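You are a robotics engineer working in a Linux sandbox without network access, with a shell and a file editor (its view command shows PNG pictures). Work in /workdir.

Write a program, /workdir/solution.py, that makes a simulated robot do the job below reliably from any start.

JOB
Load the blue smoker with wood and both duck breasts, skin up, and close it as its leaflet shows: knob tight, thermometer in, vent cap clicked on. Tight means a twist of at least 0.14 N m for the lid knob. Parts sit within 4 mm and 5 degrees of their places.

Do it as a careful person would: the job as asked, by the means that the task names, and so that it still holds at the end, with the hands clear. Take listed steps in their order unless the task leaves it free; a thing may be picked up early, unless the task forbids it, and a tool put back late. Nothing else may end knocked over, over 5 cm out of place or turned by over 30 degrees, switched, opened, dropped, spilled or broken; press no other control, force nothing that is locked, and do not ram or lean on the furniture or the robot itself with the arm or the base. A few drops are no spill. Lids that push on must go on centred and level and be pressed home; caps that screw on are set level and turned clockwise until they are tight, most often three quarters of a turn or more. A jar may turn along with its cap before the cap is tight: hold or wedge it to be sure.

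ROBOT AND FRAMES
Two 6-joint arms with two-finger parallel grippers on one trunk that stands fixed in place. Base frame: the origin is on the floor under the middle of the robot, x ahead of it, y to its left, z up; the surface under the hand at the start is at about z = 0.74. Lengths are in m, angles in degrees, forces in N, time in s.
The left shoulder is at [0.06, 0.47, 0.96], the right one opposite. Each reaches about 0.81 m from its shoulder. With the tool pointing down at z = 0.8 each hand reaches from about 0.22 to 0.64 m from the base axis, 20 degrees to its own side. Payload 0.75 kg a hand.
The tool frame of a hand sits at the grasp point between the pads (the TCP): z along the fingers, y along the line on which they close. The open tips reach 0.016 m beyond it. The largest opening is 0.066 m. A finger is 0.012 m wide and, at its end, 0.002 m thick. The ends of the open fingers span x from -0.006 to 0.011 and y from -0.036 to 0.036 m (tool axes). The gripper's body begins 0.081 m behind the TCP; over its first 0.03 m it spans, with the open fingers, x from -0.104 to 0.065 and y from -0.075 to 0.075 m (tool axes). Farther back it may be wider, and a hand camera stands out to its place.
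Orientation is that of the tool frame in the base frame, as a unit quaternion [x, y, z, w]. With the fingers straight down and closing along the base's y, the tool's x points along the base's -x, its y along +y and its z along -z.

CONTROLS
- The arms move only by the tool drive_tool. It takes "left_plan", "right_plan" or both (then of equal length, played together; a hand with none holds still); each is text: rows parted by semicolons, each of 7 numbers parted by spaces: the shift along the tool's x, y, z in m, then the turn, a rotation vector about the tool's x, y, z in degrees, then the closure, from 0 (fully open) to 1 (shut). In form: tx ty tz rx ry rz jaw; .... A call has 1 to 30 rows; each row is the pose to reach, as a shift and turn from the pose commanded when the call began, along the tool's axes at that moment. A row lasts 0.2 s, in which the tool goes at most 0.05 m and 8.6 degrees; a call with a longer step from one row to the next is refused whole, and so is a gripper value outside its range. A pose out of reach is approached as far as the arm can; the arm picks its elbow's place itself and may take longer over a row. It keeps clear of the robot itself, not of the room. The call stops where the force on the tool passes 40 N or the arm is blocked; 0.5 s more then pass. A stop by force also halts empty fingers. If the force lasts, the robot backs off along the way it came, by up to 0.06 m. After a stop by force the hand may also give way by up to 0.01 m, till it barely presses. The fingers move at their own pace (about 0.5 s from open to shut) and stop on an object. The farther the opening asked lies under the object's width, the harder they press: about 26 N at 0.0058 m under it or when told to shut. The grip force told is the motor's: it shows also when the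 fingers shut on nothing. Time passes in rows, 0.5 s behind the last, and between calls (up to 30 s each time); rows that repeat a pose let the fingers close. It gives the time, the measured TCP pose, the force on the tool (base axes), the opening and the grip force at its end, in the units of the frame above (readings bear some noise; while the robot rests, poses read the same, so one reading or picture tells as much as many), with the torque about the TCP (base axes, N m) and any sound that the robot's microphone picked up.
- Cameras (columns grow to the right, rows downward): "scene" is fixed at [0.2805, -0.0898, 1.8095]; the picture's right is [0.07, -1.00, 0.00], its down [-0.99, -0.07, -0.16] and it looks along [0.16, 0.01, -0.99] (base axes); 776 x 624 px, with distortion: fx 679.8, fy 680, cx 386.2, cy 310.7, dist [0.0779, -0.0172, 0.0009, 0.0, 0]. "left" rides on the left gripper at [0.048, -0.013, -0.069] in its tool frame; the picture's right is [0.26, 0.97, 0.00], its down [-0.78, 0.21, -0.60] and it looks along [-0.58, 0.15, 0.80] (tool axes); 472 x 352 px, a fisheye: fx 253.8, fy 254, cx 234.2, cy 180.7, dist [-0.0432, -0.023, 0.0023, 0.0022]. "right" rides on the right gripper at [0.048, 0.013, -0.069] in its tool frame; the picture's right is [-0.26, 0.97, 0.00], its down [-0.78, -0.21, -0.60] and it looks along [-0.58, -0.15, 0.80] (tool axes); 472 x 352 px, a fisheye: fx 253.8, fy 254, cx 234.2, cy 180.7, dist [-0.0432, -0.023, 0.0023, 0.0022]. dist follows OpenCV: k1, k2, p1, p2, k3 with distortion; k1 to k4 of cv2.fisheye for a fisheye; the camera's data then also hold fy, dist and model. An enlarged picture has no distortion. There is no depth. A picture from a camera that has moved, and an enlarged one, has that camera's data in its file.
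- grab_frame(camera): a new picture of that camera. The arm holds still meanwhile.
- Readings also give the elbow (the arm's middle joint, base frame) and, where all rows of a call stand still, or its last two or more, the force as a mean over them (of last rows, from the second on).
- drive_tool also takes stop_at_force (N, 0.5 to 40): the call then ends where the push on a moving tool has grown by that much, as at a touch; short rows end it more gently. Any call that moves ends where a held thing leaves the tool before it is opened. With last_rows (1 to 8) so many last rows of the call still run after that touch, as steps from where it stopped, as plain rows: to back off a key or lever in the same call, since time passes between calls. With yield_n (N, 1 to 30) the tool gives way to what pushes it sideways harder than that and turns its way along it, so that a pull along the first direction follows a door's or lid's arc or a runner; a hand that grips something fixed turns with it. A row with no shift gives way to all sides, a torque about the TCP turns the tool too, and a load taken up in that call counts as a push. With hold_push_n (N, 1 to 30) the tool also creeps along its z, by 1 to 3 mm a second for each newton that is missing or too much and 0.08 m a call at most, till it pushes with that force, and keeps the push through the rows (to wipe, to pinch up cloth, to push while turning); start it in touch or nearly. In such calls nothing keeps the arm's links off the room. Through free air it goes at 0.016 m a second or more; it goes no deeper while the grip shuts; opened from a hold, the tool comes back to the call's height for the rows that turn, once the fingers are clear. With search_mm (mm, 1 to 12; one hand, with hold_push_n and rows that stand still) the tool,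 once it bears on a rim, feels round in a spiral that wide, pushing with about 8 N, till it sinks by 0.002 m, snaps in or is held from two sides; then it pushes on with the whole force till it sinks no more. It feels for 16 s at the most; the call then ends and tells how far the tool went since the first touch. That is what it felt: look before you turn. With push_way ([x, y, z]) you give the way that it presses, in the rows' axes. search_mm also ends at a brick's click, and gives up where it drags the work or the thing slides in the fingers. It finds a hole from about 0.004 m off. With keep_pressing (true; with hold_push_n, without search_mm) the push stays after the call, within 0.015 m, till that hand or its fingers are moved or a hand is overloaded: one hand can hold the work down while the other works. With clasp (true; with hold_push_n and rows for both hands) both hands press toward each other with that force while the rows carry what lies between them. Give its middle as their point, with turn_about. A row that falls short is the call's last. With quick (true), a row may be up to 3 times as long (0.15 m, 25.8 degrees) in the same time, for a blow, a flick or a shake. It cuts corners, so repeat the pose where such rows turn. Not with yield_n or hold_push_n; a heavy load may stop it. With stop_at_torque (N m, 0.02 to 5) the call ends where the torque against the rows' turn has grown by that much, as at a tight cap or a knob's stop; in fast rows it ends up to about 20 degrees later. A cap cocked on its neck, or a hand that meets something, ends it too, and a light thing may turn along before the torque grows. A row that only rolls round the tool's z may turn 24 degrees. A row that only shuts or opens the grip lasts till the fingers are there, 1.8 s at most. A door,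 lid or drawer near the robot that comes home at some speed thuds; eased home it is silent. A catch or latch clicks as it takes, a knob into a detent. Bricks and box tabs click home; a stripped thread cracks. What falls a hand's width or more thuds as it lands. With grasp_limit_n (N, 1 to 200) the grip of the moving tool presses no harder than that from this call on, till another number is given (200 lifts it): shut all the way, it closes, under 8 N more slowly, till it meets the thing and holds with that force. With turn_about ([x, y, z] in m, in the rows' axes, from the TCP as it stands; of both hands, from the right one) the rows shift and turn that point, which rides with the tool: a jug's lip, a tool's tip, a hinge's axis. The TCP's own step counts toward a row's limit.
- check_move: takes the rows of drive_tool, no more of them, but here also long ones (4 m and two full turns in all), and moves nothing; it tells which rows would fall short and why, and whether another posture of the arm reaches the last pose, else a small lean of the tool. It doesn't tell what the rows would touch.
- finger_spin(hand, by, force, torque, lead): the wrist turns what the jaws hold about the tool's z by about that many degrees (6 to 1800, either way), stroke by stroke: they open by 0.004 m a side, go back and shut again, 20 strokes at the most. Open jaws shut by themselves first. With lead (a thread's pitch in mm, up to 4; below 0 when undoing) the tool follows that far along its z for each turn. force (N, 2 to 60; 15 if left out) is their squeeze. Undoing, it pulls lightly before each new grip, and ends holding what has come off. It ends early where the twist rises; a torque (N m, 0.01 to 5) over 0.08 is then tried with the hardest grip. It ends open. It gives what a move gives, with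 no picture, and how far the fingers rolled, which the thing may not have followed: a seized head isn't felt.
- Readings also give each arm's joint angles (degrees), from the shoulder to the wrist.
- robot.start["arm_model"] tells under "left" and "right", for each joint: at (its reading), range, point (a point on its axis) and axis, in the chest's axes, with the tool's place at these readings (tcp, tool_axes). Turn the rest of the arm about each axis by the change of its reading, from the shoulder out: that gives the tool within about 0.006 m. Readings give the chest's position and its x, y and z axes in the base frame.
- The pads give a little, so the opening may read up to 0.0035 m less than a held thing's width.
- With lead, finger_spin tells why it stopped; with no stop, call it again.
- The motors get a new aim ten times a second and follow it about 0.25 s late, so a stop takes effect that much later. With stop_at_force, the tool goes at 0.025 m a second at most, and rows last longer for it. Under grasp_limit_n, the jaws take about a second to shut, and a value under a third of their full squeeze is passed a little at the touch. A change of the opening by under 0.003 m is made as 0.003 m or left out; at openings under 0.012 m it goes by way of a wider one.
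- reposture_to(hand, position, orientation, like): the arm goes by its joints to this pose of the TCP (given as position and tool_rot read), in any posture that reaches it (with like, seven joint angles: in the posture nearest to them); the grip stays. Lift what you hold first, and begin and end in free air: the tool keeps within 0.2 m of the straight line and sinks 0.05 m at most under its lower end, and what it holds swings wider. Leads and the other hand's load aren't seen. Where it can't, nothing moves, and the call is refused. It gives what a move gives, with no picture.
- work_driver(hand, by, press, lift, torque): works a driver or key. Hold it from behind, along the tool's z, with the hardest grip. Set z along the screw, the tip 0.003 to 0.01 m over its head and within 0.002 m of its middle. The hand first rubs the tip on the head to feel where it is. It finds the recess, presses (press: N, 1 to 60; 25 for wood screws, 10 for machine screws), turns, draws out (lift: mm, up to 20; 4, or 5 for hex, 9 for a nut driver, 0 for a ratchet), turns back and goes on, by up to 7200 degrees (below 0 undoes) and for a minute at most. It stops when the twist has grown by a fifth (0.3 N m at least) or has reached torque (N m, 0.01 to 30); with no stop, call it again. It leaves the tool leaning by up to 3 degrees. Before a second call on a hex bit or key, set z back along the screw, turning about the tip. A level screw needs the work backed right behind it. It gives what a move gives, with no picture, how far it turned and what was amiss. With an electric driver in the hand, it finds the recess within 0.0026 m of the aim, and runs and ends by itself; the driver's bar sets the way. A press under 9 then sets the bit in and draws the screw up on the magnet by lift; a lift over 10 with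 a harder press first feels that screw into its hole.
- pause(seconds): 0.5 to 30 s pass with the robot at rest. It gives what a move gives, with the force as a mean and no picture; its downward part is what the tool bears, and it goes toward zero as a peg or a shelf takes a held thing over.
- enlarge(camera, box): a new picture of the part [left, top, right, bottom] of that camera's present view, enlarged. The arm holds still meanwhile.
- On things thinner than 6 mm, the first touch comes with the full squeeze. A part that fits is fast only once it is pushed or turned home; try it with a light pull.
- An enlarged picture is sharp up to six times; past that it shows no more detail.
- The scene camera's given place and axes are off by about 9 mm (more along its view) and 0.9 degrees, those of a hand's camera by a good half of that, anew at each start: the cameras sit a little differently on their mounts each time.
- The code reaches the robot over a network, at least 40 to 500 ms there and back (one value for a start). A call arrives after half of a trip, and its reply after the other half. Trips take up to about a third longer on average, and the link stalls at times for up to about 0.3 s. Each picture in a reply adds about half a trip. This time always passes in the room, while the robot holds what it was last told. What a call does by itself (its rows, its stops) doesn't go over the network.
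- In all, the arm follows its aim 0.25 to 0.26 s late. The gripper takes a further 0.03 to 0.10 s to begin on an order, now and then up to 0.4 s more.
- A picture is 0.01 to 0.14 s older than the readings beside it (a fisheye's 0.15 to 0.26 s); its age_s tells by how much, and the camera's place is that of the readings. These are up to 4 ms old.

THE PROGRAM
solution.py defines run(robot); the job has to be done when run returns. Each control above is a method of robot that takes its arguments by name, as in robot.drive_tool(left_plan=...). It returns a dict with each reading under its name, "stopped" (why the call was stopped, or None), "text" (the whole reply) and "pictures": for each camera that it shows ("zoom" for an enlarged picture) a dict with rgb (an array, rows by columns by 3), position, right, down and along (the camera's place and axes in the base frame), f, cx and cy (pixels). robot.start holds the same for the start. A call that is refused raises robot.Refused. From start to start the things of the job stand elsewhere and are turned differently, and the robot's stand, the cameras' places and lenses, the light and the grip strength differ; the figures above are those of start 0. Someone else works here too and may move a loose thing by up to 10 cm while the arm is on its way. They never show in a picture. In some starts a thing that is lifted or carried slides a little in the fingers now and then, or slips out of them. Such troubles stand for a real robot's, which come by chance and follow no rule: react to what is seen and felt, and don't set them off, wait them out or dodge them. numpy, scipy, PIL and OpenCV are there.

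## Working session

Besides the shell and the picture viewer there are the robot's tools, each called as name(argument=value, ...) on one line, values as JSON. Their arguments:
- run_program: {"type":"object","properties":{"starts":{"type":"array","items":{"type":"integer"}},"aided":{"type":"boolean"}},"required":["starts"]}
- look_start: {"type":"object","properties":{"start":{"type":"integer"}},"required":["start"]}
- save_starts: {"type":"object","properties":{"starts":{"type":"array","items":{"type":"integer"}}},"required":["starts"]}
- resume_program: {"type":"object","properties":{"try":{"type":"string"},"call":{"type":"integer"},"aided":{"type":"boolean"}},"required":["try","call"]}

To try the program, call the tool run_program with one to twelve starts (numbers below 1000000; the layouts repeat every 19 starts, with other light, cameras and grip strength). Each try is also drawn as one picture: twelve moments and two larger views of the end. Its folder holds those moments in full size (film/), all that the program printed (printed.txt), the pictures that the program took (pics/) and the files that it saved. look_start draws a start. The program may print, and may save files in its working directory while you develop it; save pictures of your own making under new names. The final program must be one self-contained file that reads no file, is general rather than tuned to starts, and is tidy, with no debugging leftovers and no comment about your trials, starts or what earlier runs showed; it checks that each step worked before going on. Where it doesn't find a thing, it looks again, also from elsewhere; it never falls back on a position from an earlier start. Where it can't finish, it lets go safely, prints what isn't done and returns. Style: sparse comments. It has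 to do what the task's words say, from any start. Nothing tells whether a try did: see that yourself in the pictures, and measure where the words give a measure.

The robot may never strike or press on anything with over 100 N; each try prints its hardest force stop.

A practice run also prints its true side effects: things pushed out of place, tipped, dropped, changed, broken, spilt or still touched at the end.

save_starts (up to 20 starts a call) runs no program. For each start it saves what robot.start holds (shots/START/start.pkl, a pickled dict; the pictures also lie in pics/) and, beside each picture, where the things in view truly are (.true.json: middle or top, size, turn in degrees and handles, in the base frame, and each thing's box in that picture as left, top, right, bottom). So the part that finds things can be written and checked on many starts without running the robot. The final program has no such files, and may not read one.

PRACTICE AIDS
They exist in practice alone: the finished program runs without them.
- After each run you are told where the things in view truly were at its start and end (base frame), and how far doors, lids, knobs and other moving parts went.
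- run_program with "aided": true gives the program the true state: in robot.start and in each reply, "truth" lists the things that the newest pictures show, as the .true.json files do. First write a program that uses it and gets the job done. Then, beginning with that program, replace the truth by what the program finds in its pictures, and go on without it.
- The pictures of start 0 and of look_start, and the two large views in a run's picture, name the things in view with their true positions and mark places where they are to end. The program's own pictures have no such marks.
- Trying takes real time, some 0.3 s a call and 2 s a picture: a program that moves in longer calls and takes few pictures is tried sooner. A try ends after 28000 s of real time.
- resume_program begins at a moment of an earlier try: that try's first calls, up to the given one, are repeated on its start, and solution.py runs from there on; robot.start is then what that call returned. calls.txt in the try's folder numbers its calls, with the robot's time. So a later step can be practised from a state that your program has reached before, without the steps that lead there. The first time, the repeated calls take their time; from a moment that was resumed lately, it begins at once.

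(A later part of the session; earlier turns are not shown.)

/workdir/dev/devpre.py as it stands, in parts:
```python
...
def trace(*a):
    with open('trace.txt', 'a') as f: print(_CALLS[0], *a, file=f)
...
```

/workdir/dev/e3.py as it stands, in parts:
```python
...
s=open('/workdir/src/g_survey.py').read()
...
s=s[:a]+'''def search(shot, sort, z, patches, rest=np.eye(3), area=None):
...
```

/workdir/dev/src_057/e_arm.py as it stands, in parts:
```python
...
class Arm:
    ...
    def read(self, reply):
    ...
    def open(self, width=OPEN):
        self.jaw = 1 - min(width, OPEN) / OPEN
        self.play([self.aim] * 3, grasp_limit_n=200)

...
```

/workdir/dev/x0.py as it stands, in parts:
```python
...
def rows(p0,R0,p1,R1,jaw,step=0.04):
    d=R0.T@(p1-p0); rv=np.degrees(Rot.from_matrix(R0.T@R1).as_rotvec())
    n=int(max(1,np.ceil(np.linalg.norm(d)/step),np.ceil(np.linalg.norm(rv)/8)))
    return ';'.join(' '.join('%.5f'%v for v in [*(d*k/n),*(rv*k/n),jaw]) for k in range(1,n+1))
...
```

View /workdir/dev/v.png

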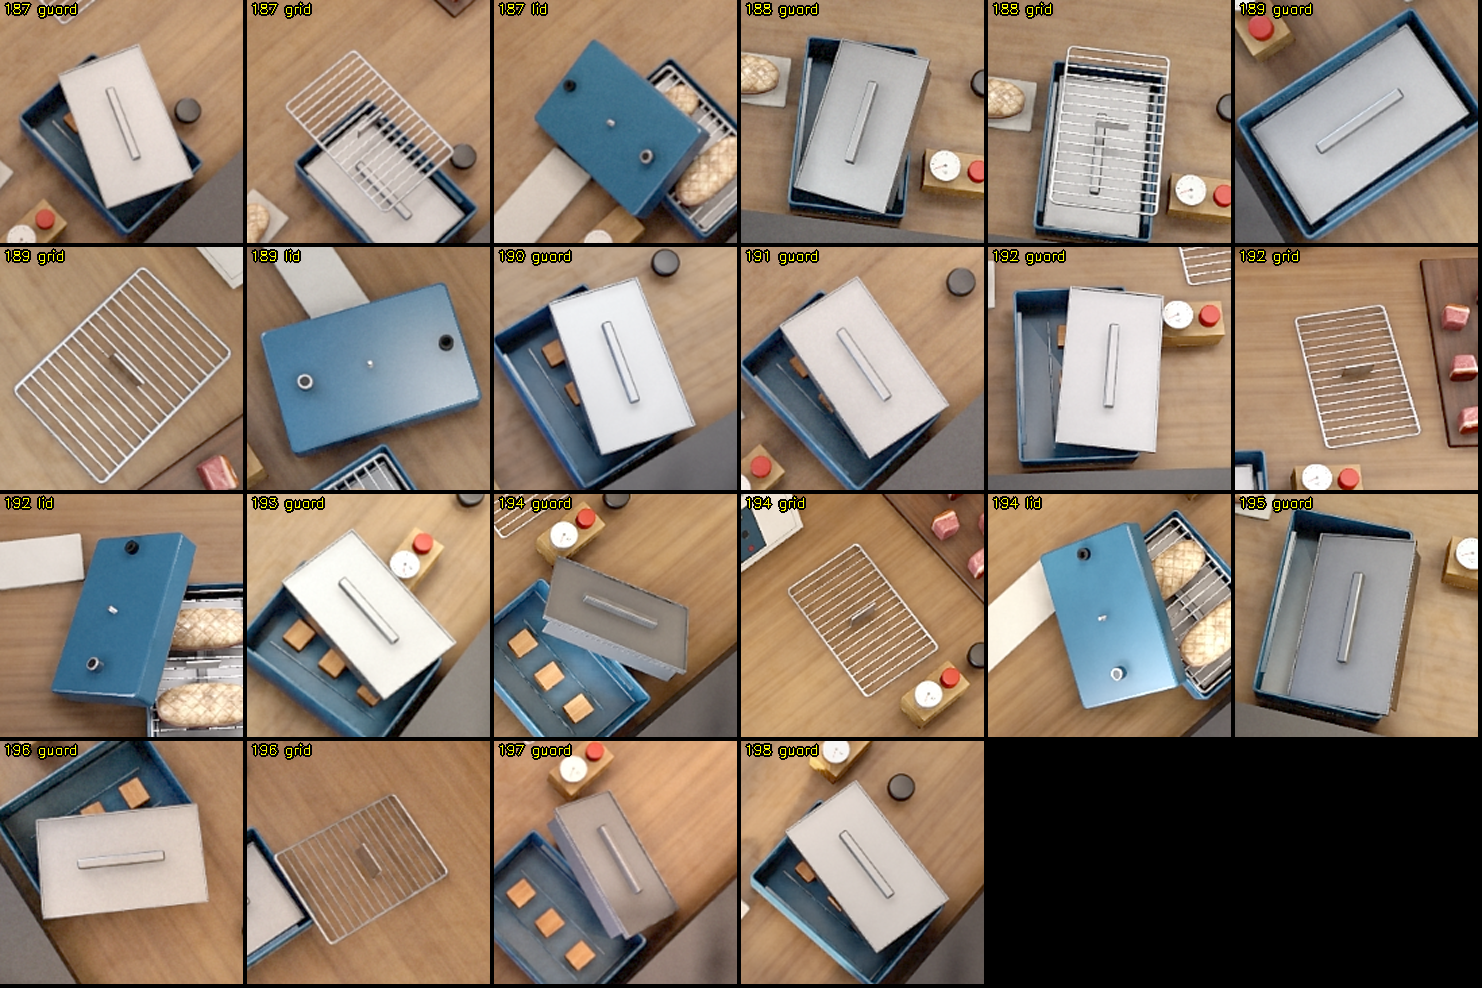

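```bash
cd /workdir/dev; cat > sl.py <<'E'
import re,glob,collections
n=0;rows=[]
for d in sorted(glob.glob('/workdir/runs/0[3-5]*')):
    try: T=open(d+'/trace.txt').read()
    except: continue
    if 'FORCED' in T or not T.startswith(('0','1 ','2 ','3 ')) or 'END' not in T: continue
    n+=1; L=T.split('\n'); g=None; st=None; last=''
    for i,l in enumerate(L):
        if ' GRASP ' in l: g=l
        if ' STATE ' in l: st=l
        if '!!!' in l and ('left the tool' in l or 'slipped' in l):
            nxt=[x for x in L[i:] if ' GRASP '+g.split()[2] in x][:1]
            p=lambda s:[round(float(v)) for v in re.findall(r'-?\d+\.?\d*',s.split('[')[-1])]
            done=open(d+'/printed.txt').read().strip().split('\n')[-1][:30]
            rows.append((g.split()[2],d.split('/')[-1],st.split("'")[1] if "'" in st else '-',p(g),p(nxt[0]) if nxt else None,done))
print(n,len(rows))
for r in sorted(rows): print(*r)
E
python3 sl.py
```

```text
95 22
duck 036_start32 duck [381, 339, 748] [382, 339, 748] The smoker is loaded and close
duck 040_start122 duck [412, 31, 748] [413, 32, 748] The smoker is loaded and close
duck 047_start139 duck [411, 232, 748] [410, 231, 748] The smoker is loaded and close
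duck 059_start177 duck [411, 231, 748] [416, 232, 748] Not done: put the stand back.
grid 054_start160 grid [588, -343, 740] [591, -344, 740] The smoker is loaded and close
grid 058_start166 grid [563, -157, 741] [521, -130, 740] The smoker is loaded and close
grid 058_start175 grid [572, -201, 741] [570, -201, 740] The smoker is loaded and close
guard 030_start40 guard [321, 170, 740] [314, 176, 740] Not done: put in the guard, pu
guard 036_start104 guard [304, -318, 740] [296, -8, 766] The smoker is loaded and close
guard 036_start35 block [462, 18, 740] [461, 18, 740] The smoker is loaded and close
guard 040_start122 guard [306, -442, 740] [310, -439, 740] The smoker is loaded and close
guard 047_start139 guard [290, -470, 740] [293, -267, 739] The smoker is loaded and close
guard 047_start150 guard [306, -496, 740] [298, -127, 793] The smoker is loaded and close
guard 058_start173 guard [307, -184, 740] [307, -179, 740] The smoker is loaded and close
guard 059_start177 guard [304, -378, 740] [298, -14, 772] Not done: put the stand back.
guard 059_start181 guard [274, -204, 740] [274, 23, 747] Not done: put in the guard, pu
lid 044_start127 lid [594, 324, 740] [357, 38, 788] The smoker is loaded and close
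lid 044_start132 lid [594, 165, 740] [593, 166, 740] The smoker is loaded and close
stand 030_start24 block [417, 9, 740] None Not done: put in the block, pu
stand 044_start134 - [273, 103, 740] [301, 85, 740] Not done: put the stand back.
stand 044_start134 block [395, -84, 740] [403, -74, 740] Not done: put the stand back.
stand 058_start173 - [330, 129, 740] [356, 115, 740] The smoker is loaded and close
```

```bash
cd /workdir/dev; for s in 190 191 192 193 195 197 198; do echo "== $s"; N=$(grep -n "FORCED DROP guard" ../runs/061_start$s/trace.txt | cut -d: -f1); tail -n +$N ../runs/061_start$s/trace.txt | grep -E "FORCED|FIND guard|  as |MERIT|AUDIT guard|GRASP|!!!|INSPECT" | grep -v " -0.04 ->" | head -13 | sed -E 's/ +/ /g; s/array//g' | cut -c1-150; done
```

```text
== 190
336 FORCED DROP guard 44 [ 292. -180.7 851.5]
338 !!! forced drop of the guard 
343 FIND guard area [(0.71, ([ 298., -188.]), 0), (0.39, ([ 296., -120.]), 0), (0.25, ([ 364., -162.]), 0), (0.22, ([ 392., -100.]), 0)]
344 as 0 [ 298. -188. 743.2] None False 0.56 -> [ 296.7 -193. 749.1] 11
344 as 0 [ 298.5 -188.8 740. ] None False 0.54 -> [ 297.4 -194. 746.8] 12
344 as 0 [ 297.5 -187.1 802.2] None False 0.58 -> [ 290.3 -172.2 798.6] 6
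344 as 28 [ 297.5 -187.1 795.7] None False 0.47 -> [ 293.7 -190. 795.2] 29
347 FIND guard area [(0.71, ([ 300., -188.]), 0), (0.33, ([ 330., -118.]), 0), (0.28, ([ 254., -138.]), 0), (0.21, ([398., -18.]), 0)]
348 as 0 [ 299.5 -187.2 743.2] None False 0.59 -> [ 296. -192.2 750.5] 11
348 as 0 [ 300. -188. 740.] None False 0.57 -> [ 295.9 -193.8 746.5] 12
348 as 0 [ 299. -186.3 802.2] None False 0.58 -> [ 287.9 -173.7 798.5] 6
348 as 27 [ 299. -186.3 795.5] None False 0.47 -> [ 293.7 -190.2 793.9] 29
351 AUDIT guard vs world err [ 6.9 -13.8 -29.3] yaw -0.3 tilt est 10.8 true 0 
== 191
362 FORCED DROP guard 39 [295.9 -90.8 852. ]
364 !!! forced drop of the guard 
370 FIND guard area [(0.68, ([300., -96.]), 0), (0.29, ([306., -28.]), 0), (0.28, ([230., -80.]), 0), (0.24, ([374., -24.]), 0)]
371 as 0 [300. -96. 743.3] None False 0.7 -> [ 296.5 -100.5 749.2] 8
371 as 0 [300.4 -96.8 740. ] None False 0.44 -> [ 298.8 -101.4 742.8] 5
371 as 0 [299.6 -95.2 802.3] None False 0.61 -> [291.4 -86.3 801.8] 9
371 as 28 [299.6 -95.2 790.8] None False 0.58 -> [ 296.9 -101. 788.4] 27
371 AUDIT guard vs world err [ 4. -9.1 -30.5] yaw 0.0 tilt est 7.6 true 0 
371 MERIT guard 0.49 0.33
373 INSPECT block 1 0.66 [ 1.4 56.2 3.4] 1.4 0.3
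373 INSPECT block 2 0.81 [-1.4 0.3 3.6] 1.4 1.5
373 !!! no hand can move the guard 
375 INSPECT block 1 0.66 [ 1.4 56.2 3.4] 1.4 0.1
== 192
333 FORCED DROP guard 43 [299.2 -80.5 852. ]
335 !!! forced drop of the guard 
340 FIND guard area [(0.64, ([310., -82.]), 0), (0.29, ([290., -14.]), 0), (0.26, ([ 360., -128.]), 0), (0.23, ([220., -58.]), 0)]
341 as 0 [310. -82. 743.3] None False 0.5 -> [311.9 -80.7 747.9] 7
341 as 0 [310.9 -82.4 740. ] None False 0.48 -> [313.5 -81. 744.4] 9
341 as 0 [309.1 -81.6 802.3] None False 0.49 -> [293.7 -76.7 797.7] 5
341 as 0 [309.1 -81.6 802.3] None False 0.49 -> [293.7 -76.7 797.7] 5
344 FIND guard area [(0.64, ([312., -82.]), 0), (0.29, ([290., -16.]), 0), (0.27, ([ 362., -130.]), 0), (0.26, ([ 444., -218.]), 0)]
345 as 0 [311.1 -81.6 743.3] None False 0.43 -> [310.6 -84.6 748. ] 5
345 as 0 [312. -82. 740.] None False 0.41 -> [312.5 -85.9 742.6] 9
345 as 0 [310.1 -81.3 802.3] None False 0.55 -> [293.7 -77.7 797.3] 4
345 as 0 [310.1 -81.3 802.3] None False 0.55 -> [293.7 -77.7 797.3] 4
348 MERIT guard 0.32 0.33
== 193
386 FORCED DROP guard 58 [300.9 -97.3 852.9]
388 !!! forced drop of the guard 
393 FIND guard area [(0.71, ([ 304., -108.]), 0), (0.34, ([312., -36.]), 0), (0.33, ([242., -62.]), 0), (0.24, ([388., -20.]), 0)]
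394 as 0 [ 304.4 -109.2 740. ] None False 0.64 -> [ 301.2 -113.1 740.7] 5
394 as 0 [ 304.4 -109.2 740. ] None False 0.64 -> [ 301.2 -113.1 740.7] 5
394 as 4 [ 303.8 -107.3 802.1] None False 0.59 -> [297.5 -87.7 798.3] 4
394 as 22 [ 303.8 -107.3 801.6] None False 0.62 -> [296.2 -87.7 797.9] 5
397 FIND guard area [(0.7, ([ 306., -110.]), 0), (0.37, ([260., -60.]), 0), (0.25, ([418., 294.]), 0), (0.24, ([378., -20.]), 0)]
398 as 0 [ 306. -110. 740.] None False 0.67 -> [ 302.3 -112.6 742.3] 5
398 as 0 [ 306. -110. 740.] None False 0.67 -> [ 302.3 -112.6 742.3] 5
398 as 4 [ 305.4 -108.1 802.1] None False 0.59 -> [297.6 -87.8 798.2] 4
398 as 22 [ 305.4 -108.1 801.3] None False 0.59 -> [297.7 -87.8 798.3] 4
398 AUDIT guard vs world err [ 6.3 -14.1 -37.2] yaw 0.5 tilt est 4.6 true 0 
== 195
362 FORCED DROP guard 16 [293.6 -19.4 854.6]
364 !!! forced drop of the guard 
369 FIND guard area [(0.5, ([288., -24.]), 0), (0.24, ([342., 18.]), 0), (0.23, ([366., -68.]), 0), (0.22, ([ 310., -136.]), 0)]
370 as 23 [292.8 -14.5 765.3] None False 0.73 -> [289.8 -34.6 763.1] 24
370 as 0 [292.3 -24.3 743.4] None False 0.73 -> [295.4 -33.8 745.2] 21
370 as 0 [293.2 -24.4 740. ] None False 0.46 -> [294.4 -26.3 741. ] 9
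370 as 28 [291.5 -24.3 779.4] None False 0.71 -> [284.9 -35.2 776.7] 26
370 as 28 [291.5 -24.3 779.5] None False 0.72 -> [284.8 -35.2 776.8] 26
370 AUDIT guard vs world err [ 0.9 1.8 -19.5] yaw 0.5 tilt est 20.9 true 21 
370 MERIT guard 0.43 0.33
372 INSPECT block 1 0 [-0. -0.1 3.4] 0.1 1.3
372 INSPECT block 2 0 [ -0.2 -56.2 3.3] 0.3 1.3
372 INSPECT block 3 0 [ 1.4 56.8 3.4] 1.6 0.7
== 197
386 FORCED DROP guard 101 [ 299.4 -133. 853.3]
388 !!! forced drop of the guard 
393 FIND guard area [(0.38, ([ 300., -150.]), 0), (0.27, ([254., -60.]), 0), (0.25, ([344., -62.]), 0), (0.2, ([ 204., -150.]), 0)]
394 as 0 [ 299.2 -143.1 767.3] None False 0.42 -> [ 302.5 -134.5 767. ] 9
394 as 27 [ 299.5 -145.3 780.5] None False 0.56 -> [ 302.9 -131.8 779.1] 21
394 as 27 [ 299.5 -145.3 780.7] None False 0.56 -> [ 303. -131.7 779.5] 21
397 FIND guard area [(0.38, ([ 300., -150.]), 0), (0.27, ([254., -60.]), 0), (0.25, ([344., -62.]), 0), (0.24, ([ 446., -180.]), 0)]
398 as 0 [ 299.2 -143.1 767.3] None False 0.42 -> [ 302.4 -134.5 767. ] 9
398 as 27 [ 299.5 -145.3 780.5] None False 0.57 -> [ 302.9 -131.8 779.1] 21
398 as 27 [ 299.5 -145.3 780.7] None False 0.57 -> [ 302.9 -131.8 779.3] 21
401 MERIT guard 0.21 0.33
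403 FIND guard area [(0.38, ([ 300., -150.]), 0), (0.27, ([254., -60.]), 0), (0.25, ([344., -62.]), 0), (0.2, ([ 204., -150.]), 0)]
404 as 0 [ 300. -150. 740.] None False 0.43 -> [ 300.5 -142.4 739.3] 6
== 198
443 FORCED DROP guard 42 [ 299. -164.2 854.5]
445 !!! forced drop of the guard 
450 FIND guard area [(0.64, ([ 302., -170.]), 0), (0.28, ([ 262., -110.]), 0), (0.24, ([360., -92.]), 0), (0.23, ([ 366., -210.]), 0)]
451 as 0 [ 302. -170. 743.2] None False 0.71 -> [ 296.7 -172.5 754.1] 8
451 as 0 [ 302.1 -170.7 740. ] None False 0.55 -> [ 298. -168.8 742.4] 6
451 as 0 [ 301.9 -169.3 802.2] None False 0.6 -> [ 300.7 -156.9 799.8] 6
451 as 27 [ 301.9 -169.3 791.9] None False 0.62 -> [ 296.5 -173.4 792.7] 28
451 AUDIT guard vs world err [ -5.7 -3.9 -25.5] yaw -0.2 tilt est 8.2 true 0 
451 MERIT guard 0.48 0.33
453 INSPECT block 2 0.84 [ 0.3 56.7 3.4] 0.7 1.2
453 INSPECT block 3 0.67 [ 1. -2.4 3.3] 2.6 2.6
453 !!! no hand can move the guard 
456 INSPECT block 2 0.82 [ 0.3 56.7 3.4] 0.8 1.1
```

```bash
cd /workdir/dev; for s in 188 196; do echo "== $s"; N=$(grep -n "FORCED DROP grid" ../runs/061_start$s/trace.txt | cut -d: -f1); tail -n +$N ../runs/061_start$s/trace.txt | grep -E "FORCED|FIND grid|  as |MERIT|AUDIT grid|GRASP|!!!|INSPECT" | grep -v " -0.04 ->" | head -16 | sed -E 's/ +/ /g; s/array//g' | cut -c1-150; done; for s in 195 197; do echo "== $s"; N=$(grep -n "FORCED DROP guard" ../runs/061_start$s/trace.txt | cut -d: -f1); tail -n +$N ../runs/061_start$s/trace.txt | grep -E "MERIT.* 0\.[3-9]. 0|MERIT.* 0.2. 0.2$|GRASP|!!!|INSPECT|STATE" | head -24 | sed -E 's/ +/ /g; s/array//g' | cut -c1-150; done; cat ../src/a_geometry.py | sed -n 88,200p
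```

```text
== 188
483 FORCED DROP grid 27 [ 321.9 -113.7 830.6]
485 !!! forced drop of the grid 
491 FIND grid area [(0.7, ([300., -96.]), 0), (0.5, ([284., 20.]), 0), (0.44, ([ 368., -144.]), 0), (0.39, ([362., -48.]), 0)]
492 as 0 [295.5 -95.6 786.9] pan True 0.58 -> [289.9 -98.3 786.9] 0
492 as 0 [297.1 -95.8 780.9] None False 0.5 -> [291.3 -97.6 779.9] 2
492 as 0 [308.3 -96.7 740. ] None False 0.08 -> [307.9 -96.7 739.9] 1
492 as 0 [301.4 -96.1 802.3] None False 0.54 -> [285.4 -97.4 801.1] 0
492 as 5 [301.4 -96.1 781.8] None False 0.49 -> [291. -94.3 781.2] 5
492 AUDIT grid vs world err [-34.1 13.8 -15.1] yaw -0.1 tilt est 0.2 true 0 
492 MERIT grid 0.48 0.33
494 FIND grid area [(0.72, ([ 294., -112.]), 0), (0.38, ([ 224., -148.]), 0)]
495 as 0 [ 293.9 -112. 786.9] pan True 0.75 -> [ 289.9 -108.7 786.9] 0
495 as 0 [ 298.4 -112.6 770.4] None False 0.71 -> [ 294. -108.5 770.2] 3
495 as 0 [ 306.7 -113.6 740. ] None False 0.31 -> [ 305.1 -117.6 740.9] 5
495 as 0 [ 301.2 -112.9 802.4] None False 0.58 -> [ 285.3 -106.6 801.4] 0
495 as 16 [ 301.2 -112.9 787.7] None False 0.68 -> [ 289.2 -108.7 787.4] 1
== 196
508 FORCED DROP grid 113 [400.1 -32.2 832.3]
510 !!! forced drop of the grid 
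516 FIND grid area [(0.62, ([486., -20.]), 0), (0.61, ([300., 16.]), 0), (0.43, ([410., 0.]), 0), (0.36, ([358., 94.]), 0)]
517 as 0 [486. -20. 740.] None True 0.0 -> [486. -20. 740.] 0
518 as 0 [298. 9.3 786.9] pan True 0.58 -> [290.3 19. 786.9] 0
518 as 0 [298.7 11.7 770.3] None False 0.42 -> [300.1 9.4 770.6] 1
518 as 0 [300. 16. 740.] None False 0.07 -> [300.9 15.8 740. ] 1
518 as 5 [299.1 13.1 797. ] None False 0.4 -> [299.8 18.3 795.6] 9
518 as 5 [299.1 13.1 781.6] None False 0.46 -> [300.8 19.6 783.2] 2
518 AUDIT grid vs world err [-199.7 50. 15.9] yaw 1.9 tilt est 0.2 true 19 
518 MERIT grid 0.43 0.33
521 GRASP grid left (0, 0, 10) [290.3 19. 787. ]
528 !!! the grid is not where it was 
533 FIND grid area [(0.67, ([300., 12.]), 0), (0.46, ([416., -20.]), 0), (0.37, ([360., 68.]), 0), (0.37, ([254., 110.]), 0)]
534 as 0 [300. 12. 786.9] pan True 0.5 -> [300.8 6.4 786.9] 0
534 as 0 [300.3 12.8 780.8] None False 0.43 -> [300.5 19.8 781.5] 2
== 195
364 !!! forced drop of the guard 
370 MERIT guard 0.43 0.33
372 INSPECT block 1 0 [-0. -0.1 3.4] 0.1 1.3
372 INSPECT block 2 0 [ -0.2 -56.2 3.3] 0.3 1.3
372 INSPECT block 3 0 [ 1.4 56.8 3.4] 1.6 0.7
372 STATE [('block', 'pan', 56, 3.3)]
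372 !!! no hand can move the guard 
401 MERIT block 2 0.36 0.33
520 MERIT block 1 0.38 0.33
524 MERIT block 3 0.31 0.33
601 MERIT block 3 0.28 0.2
603 STATE [('block', 'pan', 56, 3.3)]
603 !!! no hand can move the block 
629 MERIT block 1 0.32 0.33
633 MERIT block 1 0.37 0.33
635 STATE [('block', 'pan', 56, 3.3)]
635 !!! no hand can move the block 
661 MERIT block 1 0.33 0.33
663 STATE [('block', 'pan', 56, 3.3)]
663 !!! no hand can move the block 
666 STATE [('block', 'pan', 56, 3.3)]
666 !!! no hand can move the block 
669 STATE [('block', 'pan', 56, 3.3)]
669 !!! no hand can move the block 
== 197
388 !!! forced drop of the guard 
436 MERIT guard 0.36 0.33
468 MERIT knob 0.34 0.33
470 INSPECT block 1 0.62 [ -0.2 -56.7 3.4] 0.7 0.6
470 INSPECT block 2 0.79 [ 2.5 55.9 3.4] 2.5 0.4
470 INSPECT block 3 0.74 [1.4 1.1 3.5] 1.8 2.7
470 STATE [('guard', 'pan', 0, 3.3)]
470 !!! no hand can move the knob 
527 MERIT knob 0.39 0.33
529 INSPECT block 1 0.62 [ -0.2 -56.5 3.4] 0.6 1.0
529 INSPECT block 2 0.79 [ 2.4 56. 3.4] 2.4 0.5
529 INSPECT block 3 0.74 [1.4 1.1 3.5] 1.8 2.8
529 STATE [('guard', 'pan', 0, 3.3)]
529 !!! no hand can move the knob 
584 MERIT knob 0.35 0.33
586 INSPECT block 1 0.66 [ -0.3 -57.7 3.4] 1.7 0.8
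586 INSPECT block 2 0.77 [ 2.5 56.1 3.4] 2.5 0.5
586 INSPECT block 3 0.77 [1.4 1.2 3.5] 1.9 2.8
586 STATE [('guard', 'pan', 0, 3.3)]
586 !!! no hand can move the knob 
683 INSPECT block 1 0.65 [ -0.2 -56.6 3.4] 0.6 1.1
683 INSPECT block 2 0.79 [ 2.5 56. 3.4] 2.5 0.5
683 INSPECT block 3 0.74 [1.4 1.1 3.5] 1.8 2.8
683 STATE [('guard', 'pan', 0, 3.3)]


def raised(T, height):
    return pose(T[:3, 3] + height * EZ, T[:3, :3])


def at_height(T, z):
    return raised(T, z - T[2, 3])


def creases_of(hull):
    """The ends of a hull's edges, the faces on their two sides and the cosine between these."""
    face, slot = np.nonzero(hull.neighbors > np.arange(len(hull.neighbors))[:, None])
    faces = face, hull.neighbors[face, slot]
    ends = [hull.points[hull.simplices[face, (slot + k) % 3]] for k in (1, 2)]
    return ends, faces, (hull.equations[faces[0], :3] * hull.equations[faces[1], :3]).sum(1)


class Solid:
    """The convex hull of some corners."""

    def __init__(self, corners):
        self.corners = np.array(corners, float)
        self.hull = ConvexHull(self.corners)
        self.planes = np.unique(self.hull.equations.round(4), axis=0)

    def wire(self):
        ends, _, cosine = creases_of(self.hull)
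        return np.vstack([np.linspace(a, b, int(norm(b - a) / 6) + 2) for a, b, c in zip(*ends, cosine) if c < 0.999])

    def gap(self, points):
        return (points @ self.planes[:, :3].T + self.planes[:, 3]).max(-1)

    def crossing(self, eye, points, grow):
        """Where the rays to the points enter (1 is the point itself); inf if they miss."""
        height = self.planes[:, :3] @ eye + self.planes[:, 3] - grow
        rate = (points - eye) @ self.planes[:, :3].T + 1e-9
        t = -height / rate
        enter, leave = np.where(rate < 0, t, 0).max(1), np.where(rate > 0, t, np.inf).min(1)
        return np.where(enter < leave, enter, np.inf)


class Body:
    """A rigid shape made of solids."""

    def __init__(self, solids):
        self.solids = solids
        self.wire = np.unique(np.vstack([solid.wire() for solid in solids]).round(1), axis=0)
        self.low, self.high = self.wire.min(0), self.wire.max(0)
        self.middle, self.radius = (self.low + self.high) / 2, norm(self.high - self.low) / 2

    def lowest(self, T):
        return (self.wire @ T[2, :3]).min() + T[2, 3]

    def lying(self, R, x, y, z):
        """The pose turned by R with the middle over a point and the lowest corner at height z."""
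        return pose(np.r_[[x, y] - (R @ self.middle)[:2], z - self.lowest(pose(R=R))], R)

    def gap_to(self, points, far):
        points = points[((points > self.low - far) & (points < self.high + far)).all(1)]
        return min([far] + [solid.gap(points).min() for solid in self.solids if len(points)])

    def gap(self, T, other, U, far=30):
        """About the distance between this body at T and another at U, up to far."""
        into = inv(U) @ T
        if norm(apply(into, self.middle) - other.middle) > self.radius + other.radius + far:
            return far
        return min(other.gap_to(apply(into, self.wire), far), self.gap_to(apply(inv(into), other.wire), far))


def heights(points, layout):
    """The height of the topmost surface over some points of the table; layout lists (body, pose)."""
    eye, points = np.r_[points[0, :2], 1e5], np.c_[points[:, :2], np.full(len(points), TABLE)]
    hits = [solid.crossing(apply(inv(T), eye), apply(inv(T), points), 0) for body, T in layout for solid in body.solids]
    return eye[2] + np.minimum(1, np.min(hits, 0)) * (TABLE - eye[2])


def box(xs, ys, zs):
    return Solid(list(itertools.product(xs, ys, zs)))


def slab(a, b, z0, z1):
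    return box((-a, a), (-b, b), (z0, z1))


def drum(r, z0, z1, y=0):
    return Solid([rz(a) @ [r, 0, z] + y * EY for a in range(0, 360, 30) for z in (z0, z1)])
```

```bash
cd /workdir; ls; ls dev; wc -l src/*.py; df -h /workdir | tail -1
```

```text
dev
pics
runs
shots
solution.py
src
start0
a1.py
a2.py
a3.py
a4.py
arm0.py
arm1.py
b1.py
b2.py
b3.py
b4.py
b5.py
b6.py
b7.py
b8.py
b9.py
ba.py
bad0.pkl
bad10.pkl
base.py
bench.py
bf.py
bt.py
build.sh
c1.py
c2.py
c3.py
cal.pkl
cal.py
cal.txt
cal0.pkl
cal1.py
cal2.py
cal3.py
cal4.py
cal5.py
cal5_0.pkl
cal5_1.pkl
cal6.py
cal_3.pkl
cal_8.pkl
cal_out0.pkl
cal_out1.pkl
cal_truth.pkl
cams.pkl
crops.py
cw.py
devpre.py
dial.py
dial2.py
dims.py
dry.py
dry_0.txt
dry_10.txt
dry_15.txt
dry_5.txt
e1.py
e100.py
e101.py
e2.py
e3.py
e4.py
e5.py
e6.py
e7.py
e8.py
ed.py
f1.py
f2.py
f3.py
fallback_043.py
fd.py
fin.py
fing.py
fs.py
g1.py
g2.py
g3.py
g4.py
g5.py
g6.py
g7.py
gb.pkl
gb.py
gbR.pkl
geo.py
gt.py
gt2.py
gtR.pkl
kin0.py
lay.py
leaf.py
lib.py
lid1.py
lid2.py
lid2_0.pkl
lid2_1.pkl
lid3.py
lid4.py
ls.py
m0.png
m1.png
m2.png
m3.png
m3.py
m4.py
main_a.py
main_b.py
main_d.py
main_f.py
main_k.py
main_l.py
main_r.py
main_s.py
main_x.py
mc.py
mc1.txt
mc2.py
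mc2.txt
mk.sh
mont.py
mount.pkl
o1.txt
o2.txt
ov.py
panT.pkl
pf.py
rep.sh
s1.py
sets.pkl
sheet.py
sl.py
src_043
src_057
st.py
st2.py
st3.py
st4.py
sth.py
sv.py
t1.py
t10.py
t11.py
t12.py
t13.py
t14.py
t15.py
t2.py
t20.py
t21.py
t22.py
t23.py
t24.py
t25.py
t26.py
t27.py
t3.py
t30.py
t31.py
t4.py
t5.py
t6.py
t7.py
t8.py
t9.py
tr.sh
v.png
v1.png
vis0.py
x0.py
x1.py
x2.py
x3.py
x4.py
zs.py
zs2.py
   174 src/a_geometry.py
   123 src/b_camera.py
   204 src/c_models.py
   116 src/d_belief.py
   232 src/e_arm.py
   250 src/f_world.py
   386 src/g_survey.py
   159 src/h_plan.py
   260 src/i_hands.py
   465 src/k_job.py
     4 src/z_run.py
  2373 total
/dev/vda        252G   53G   29G  65% /
```

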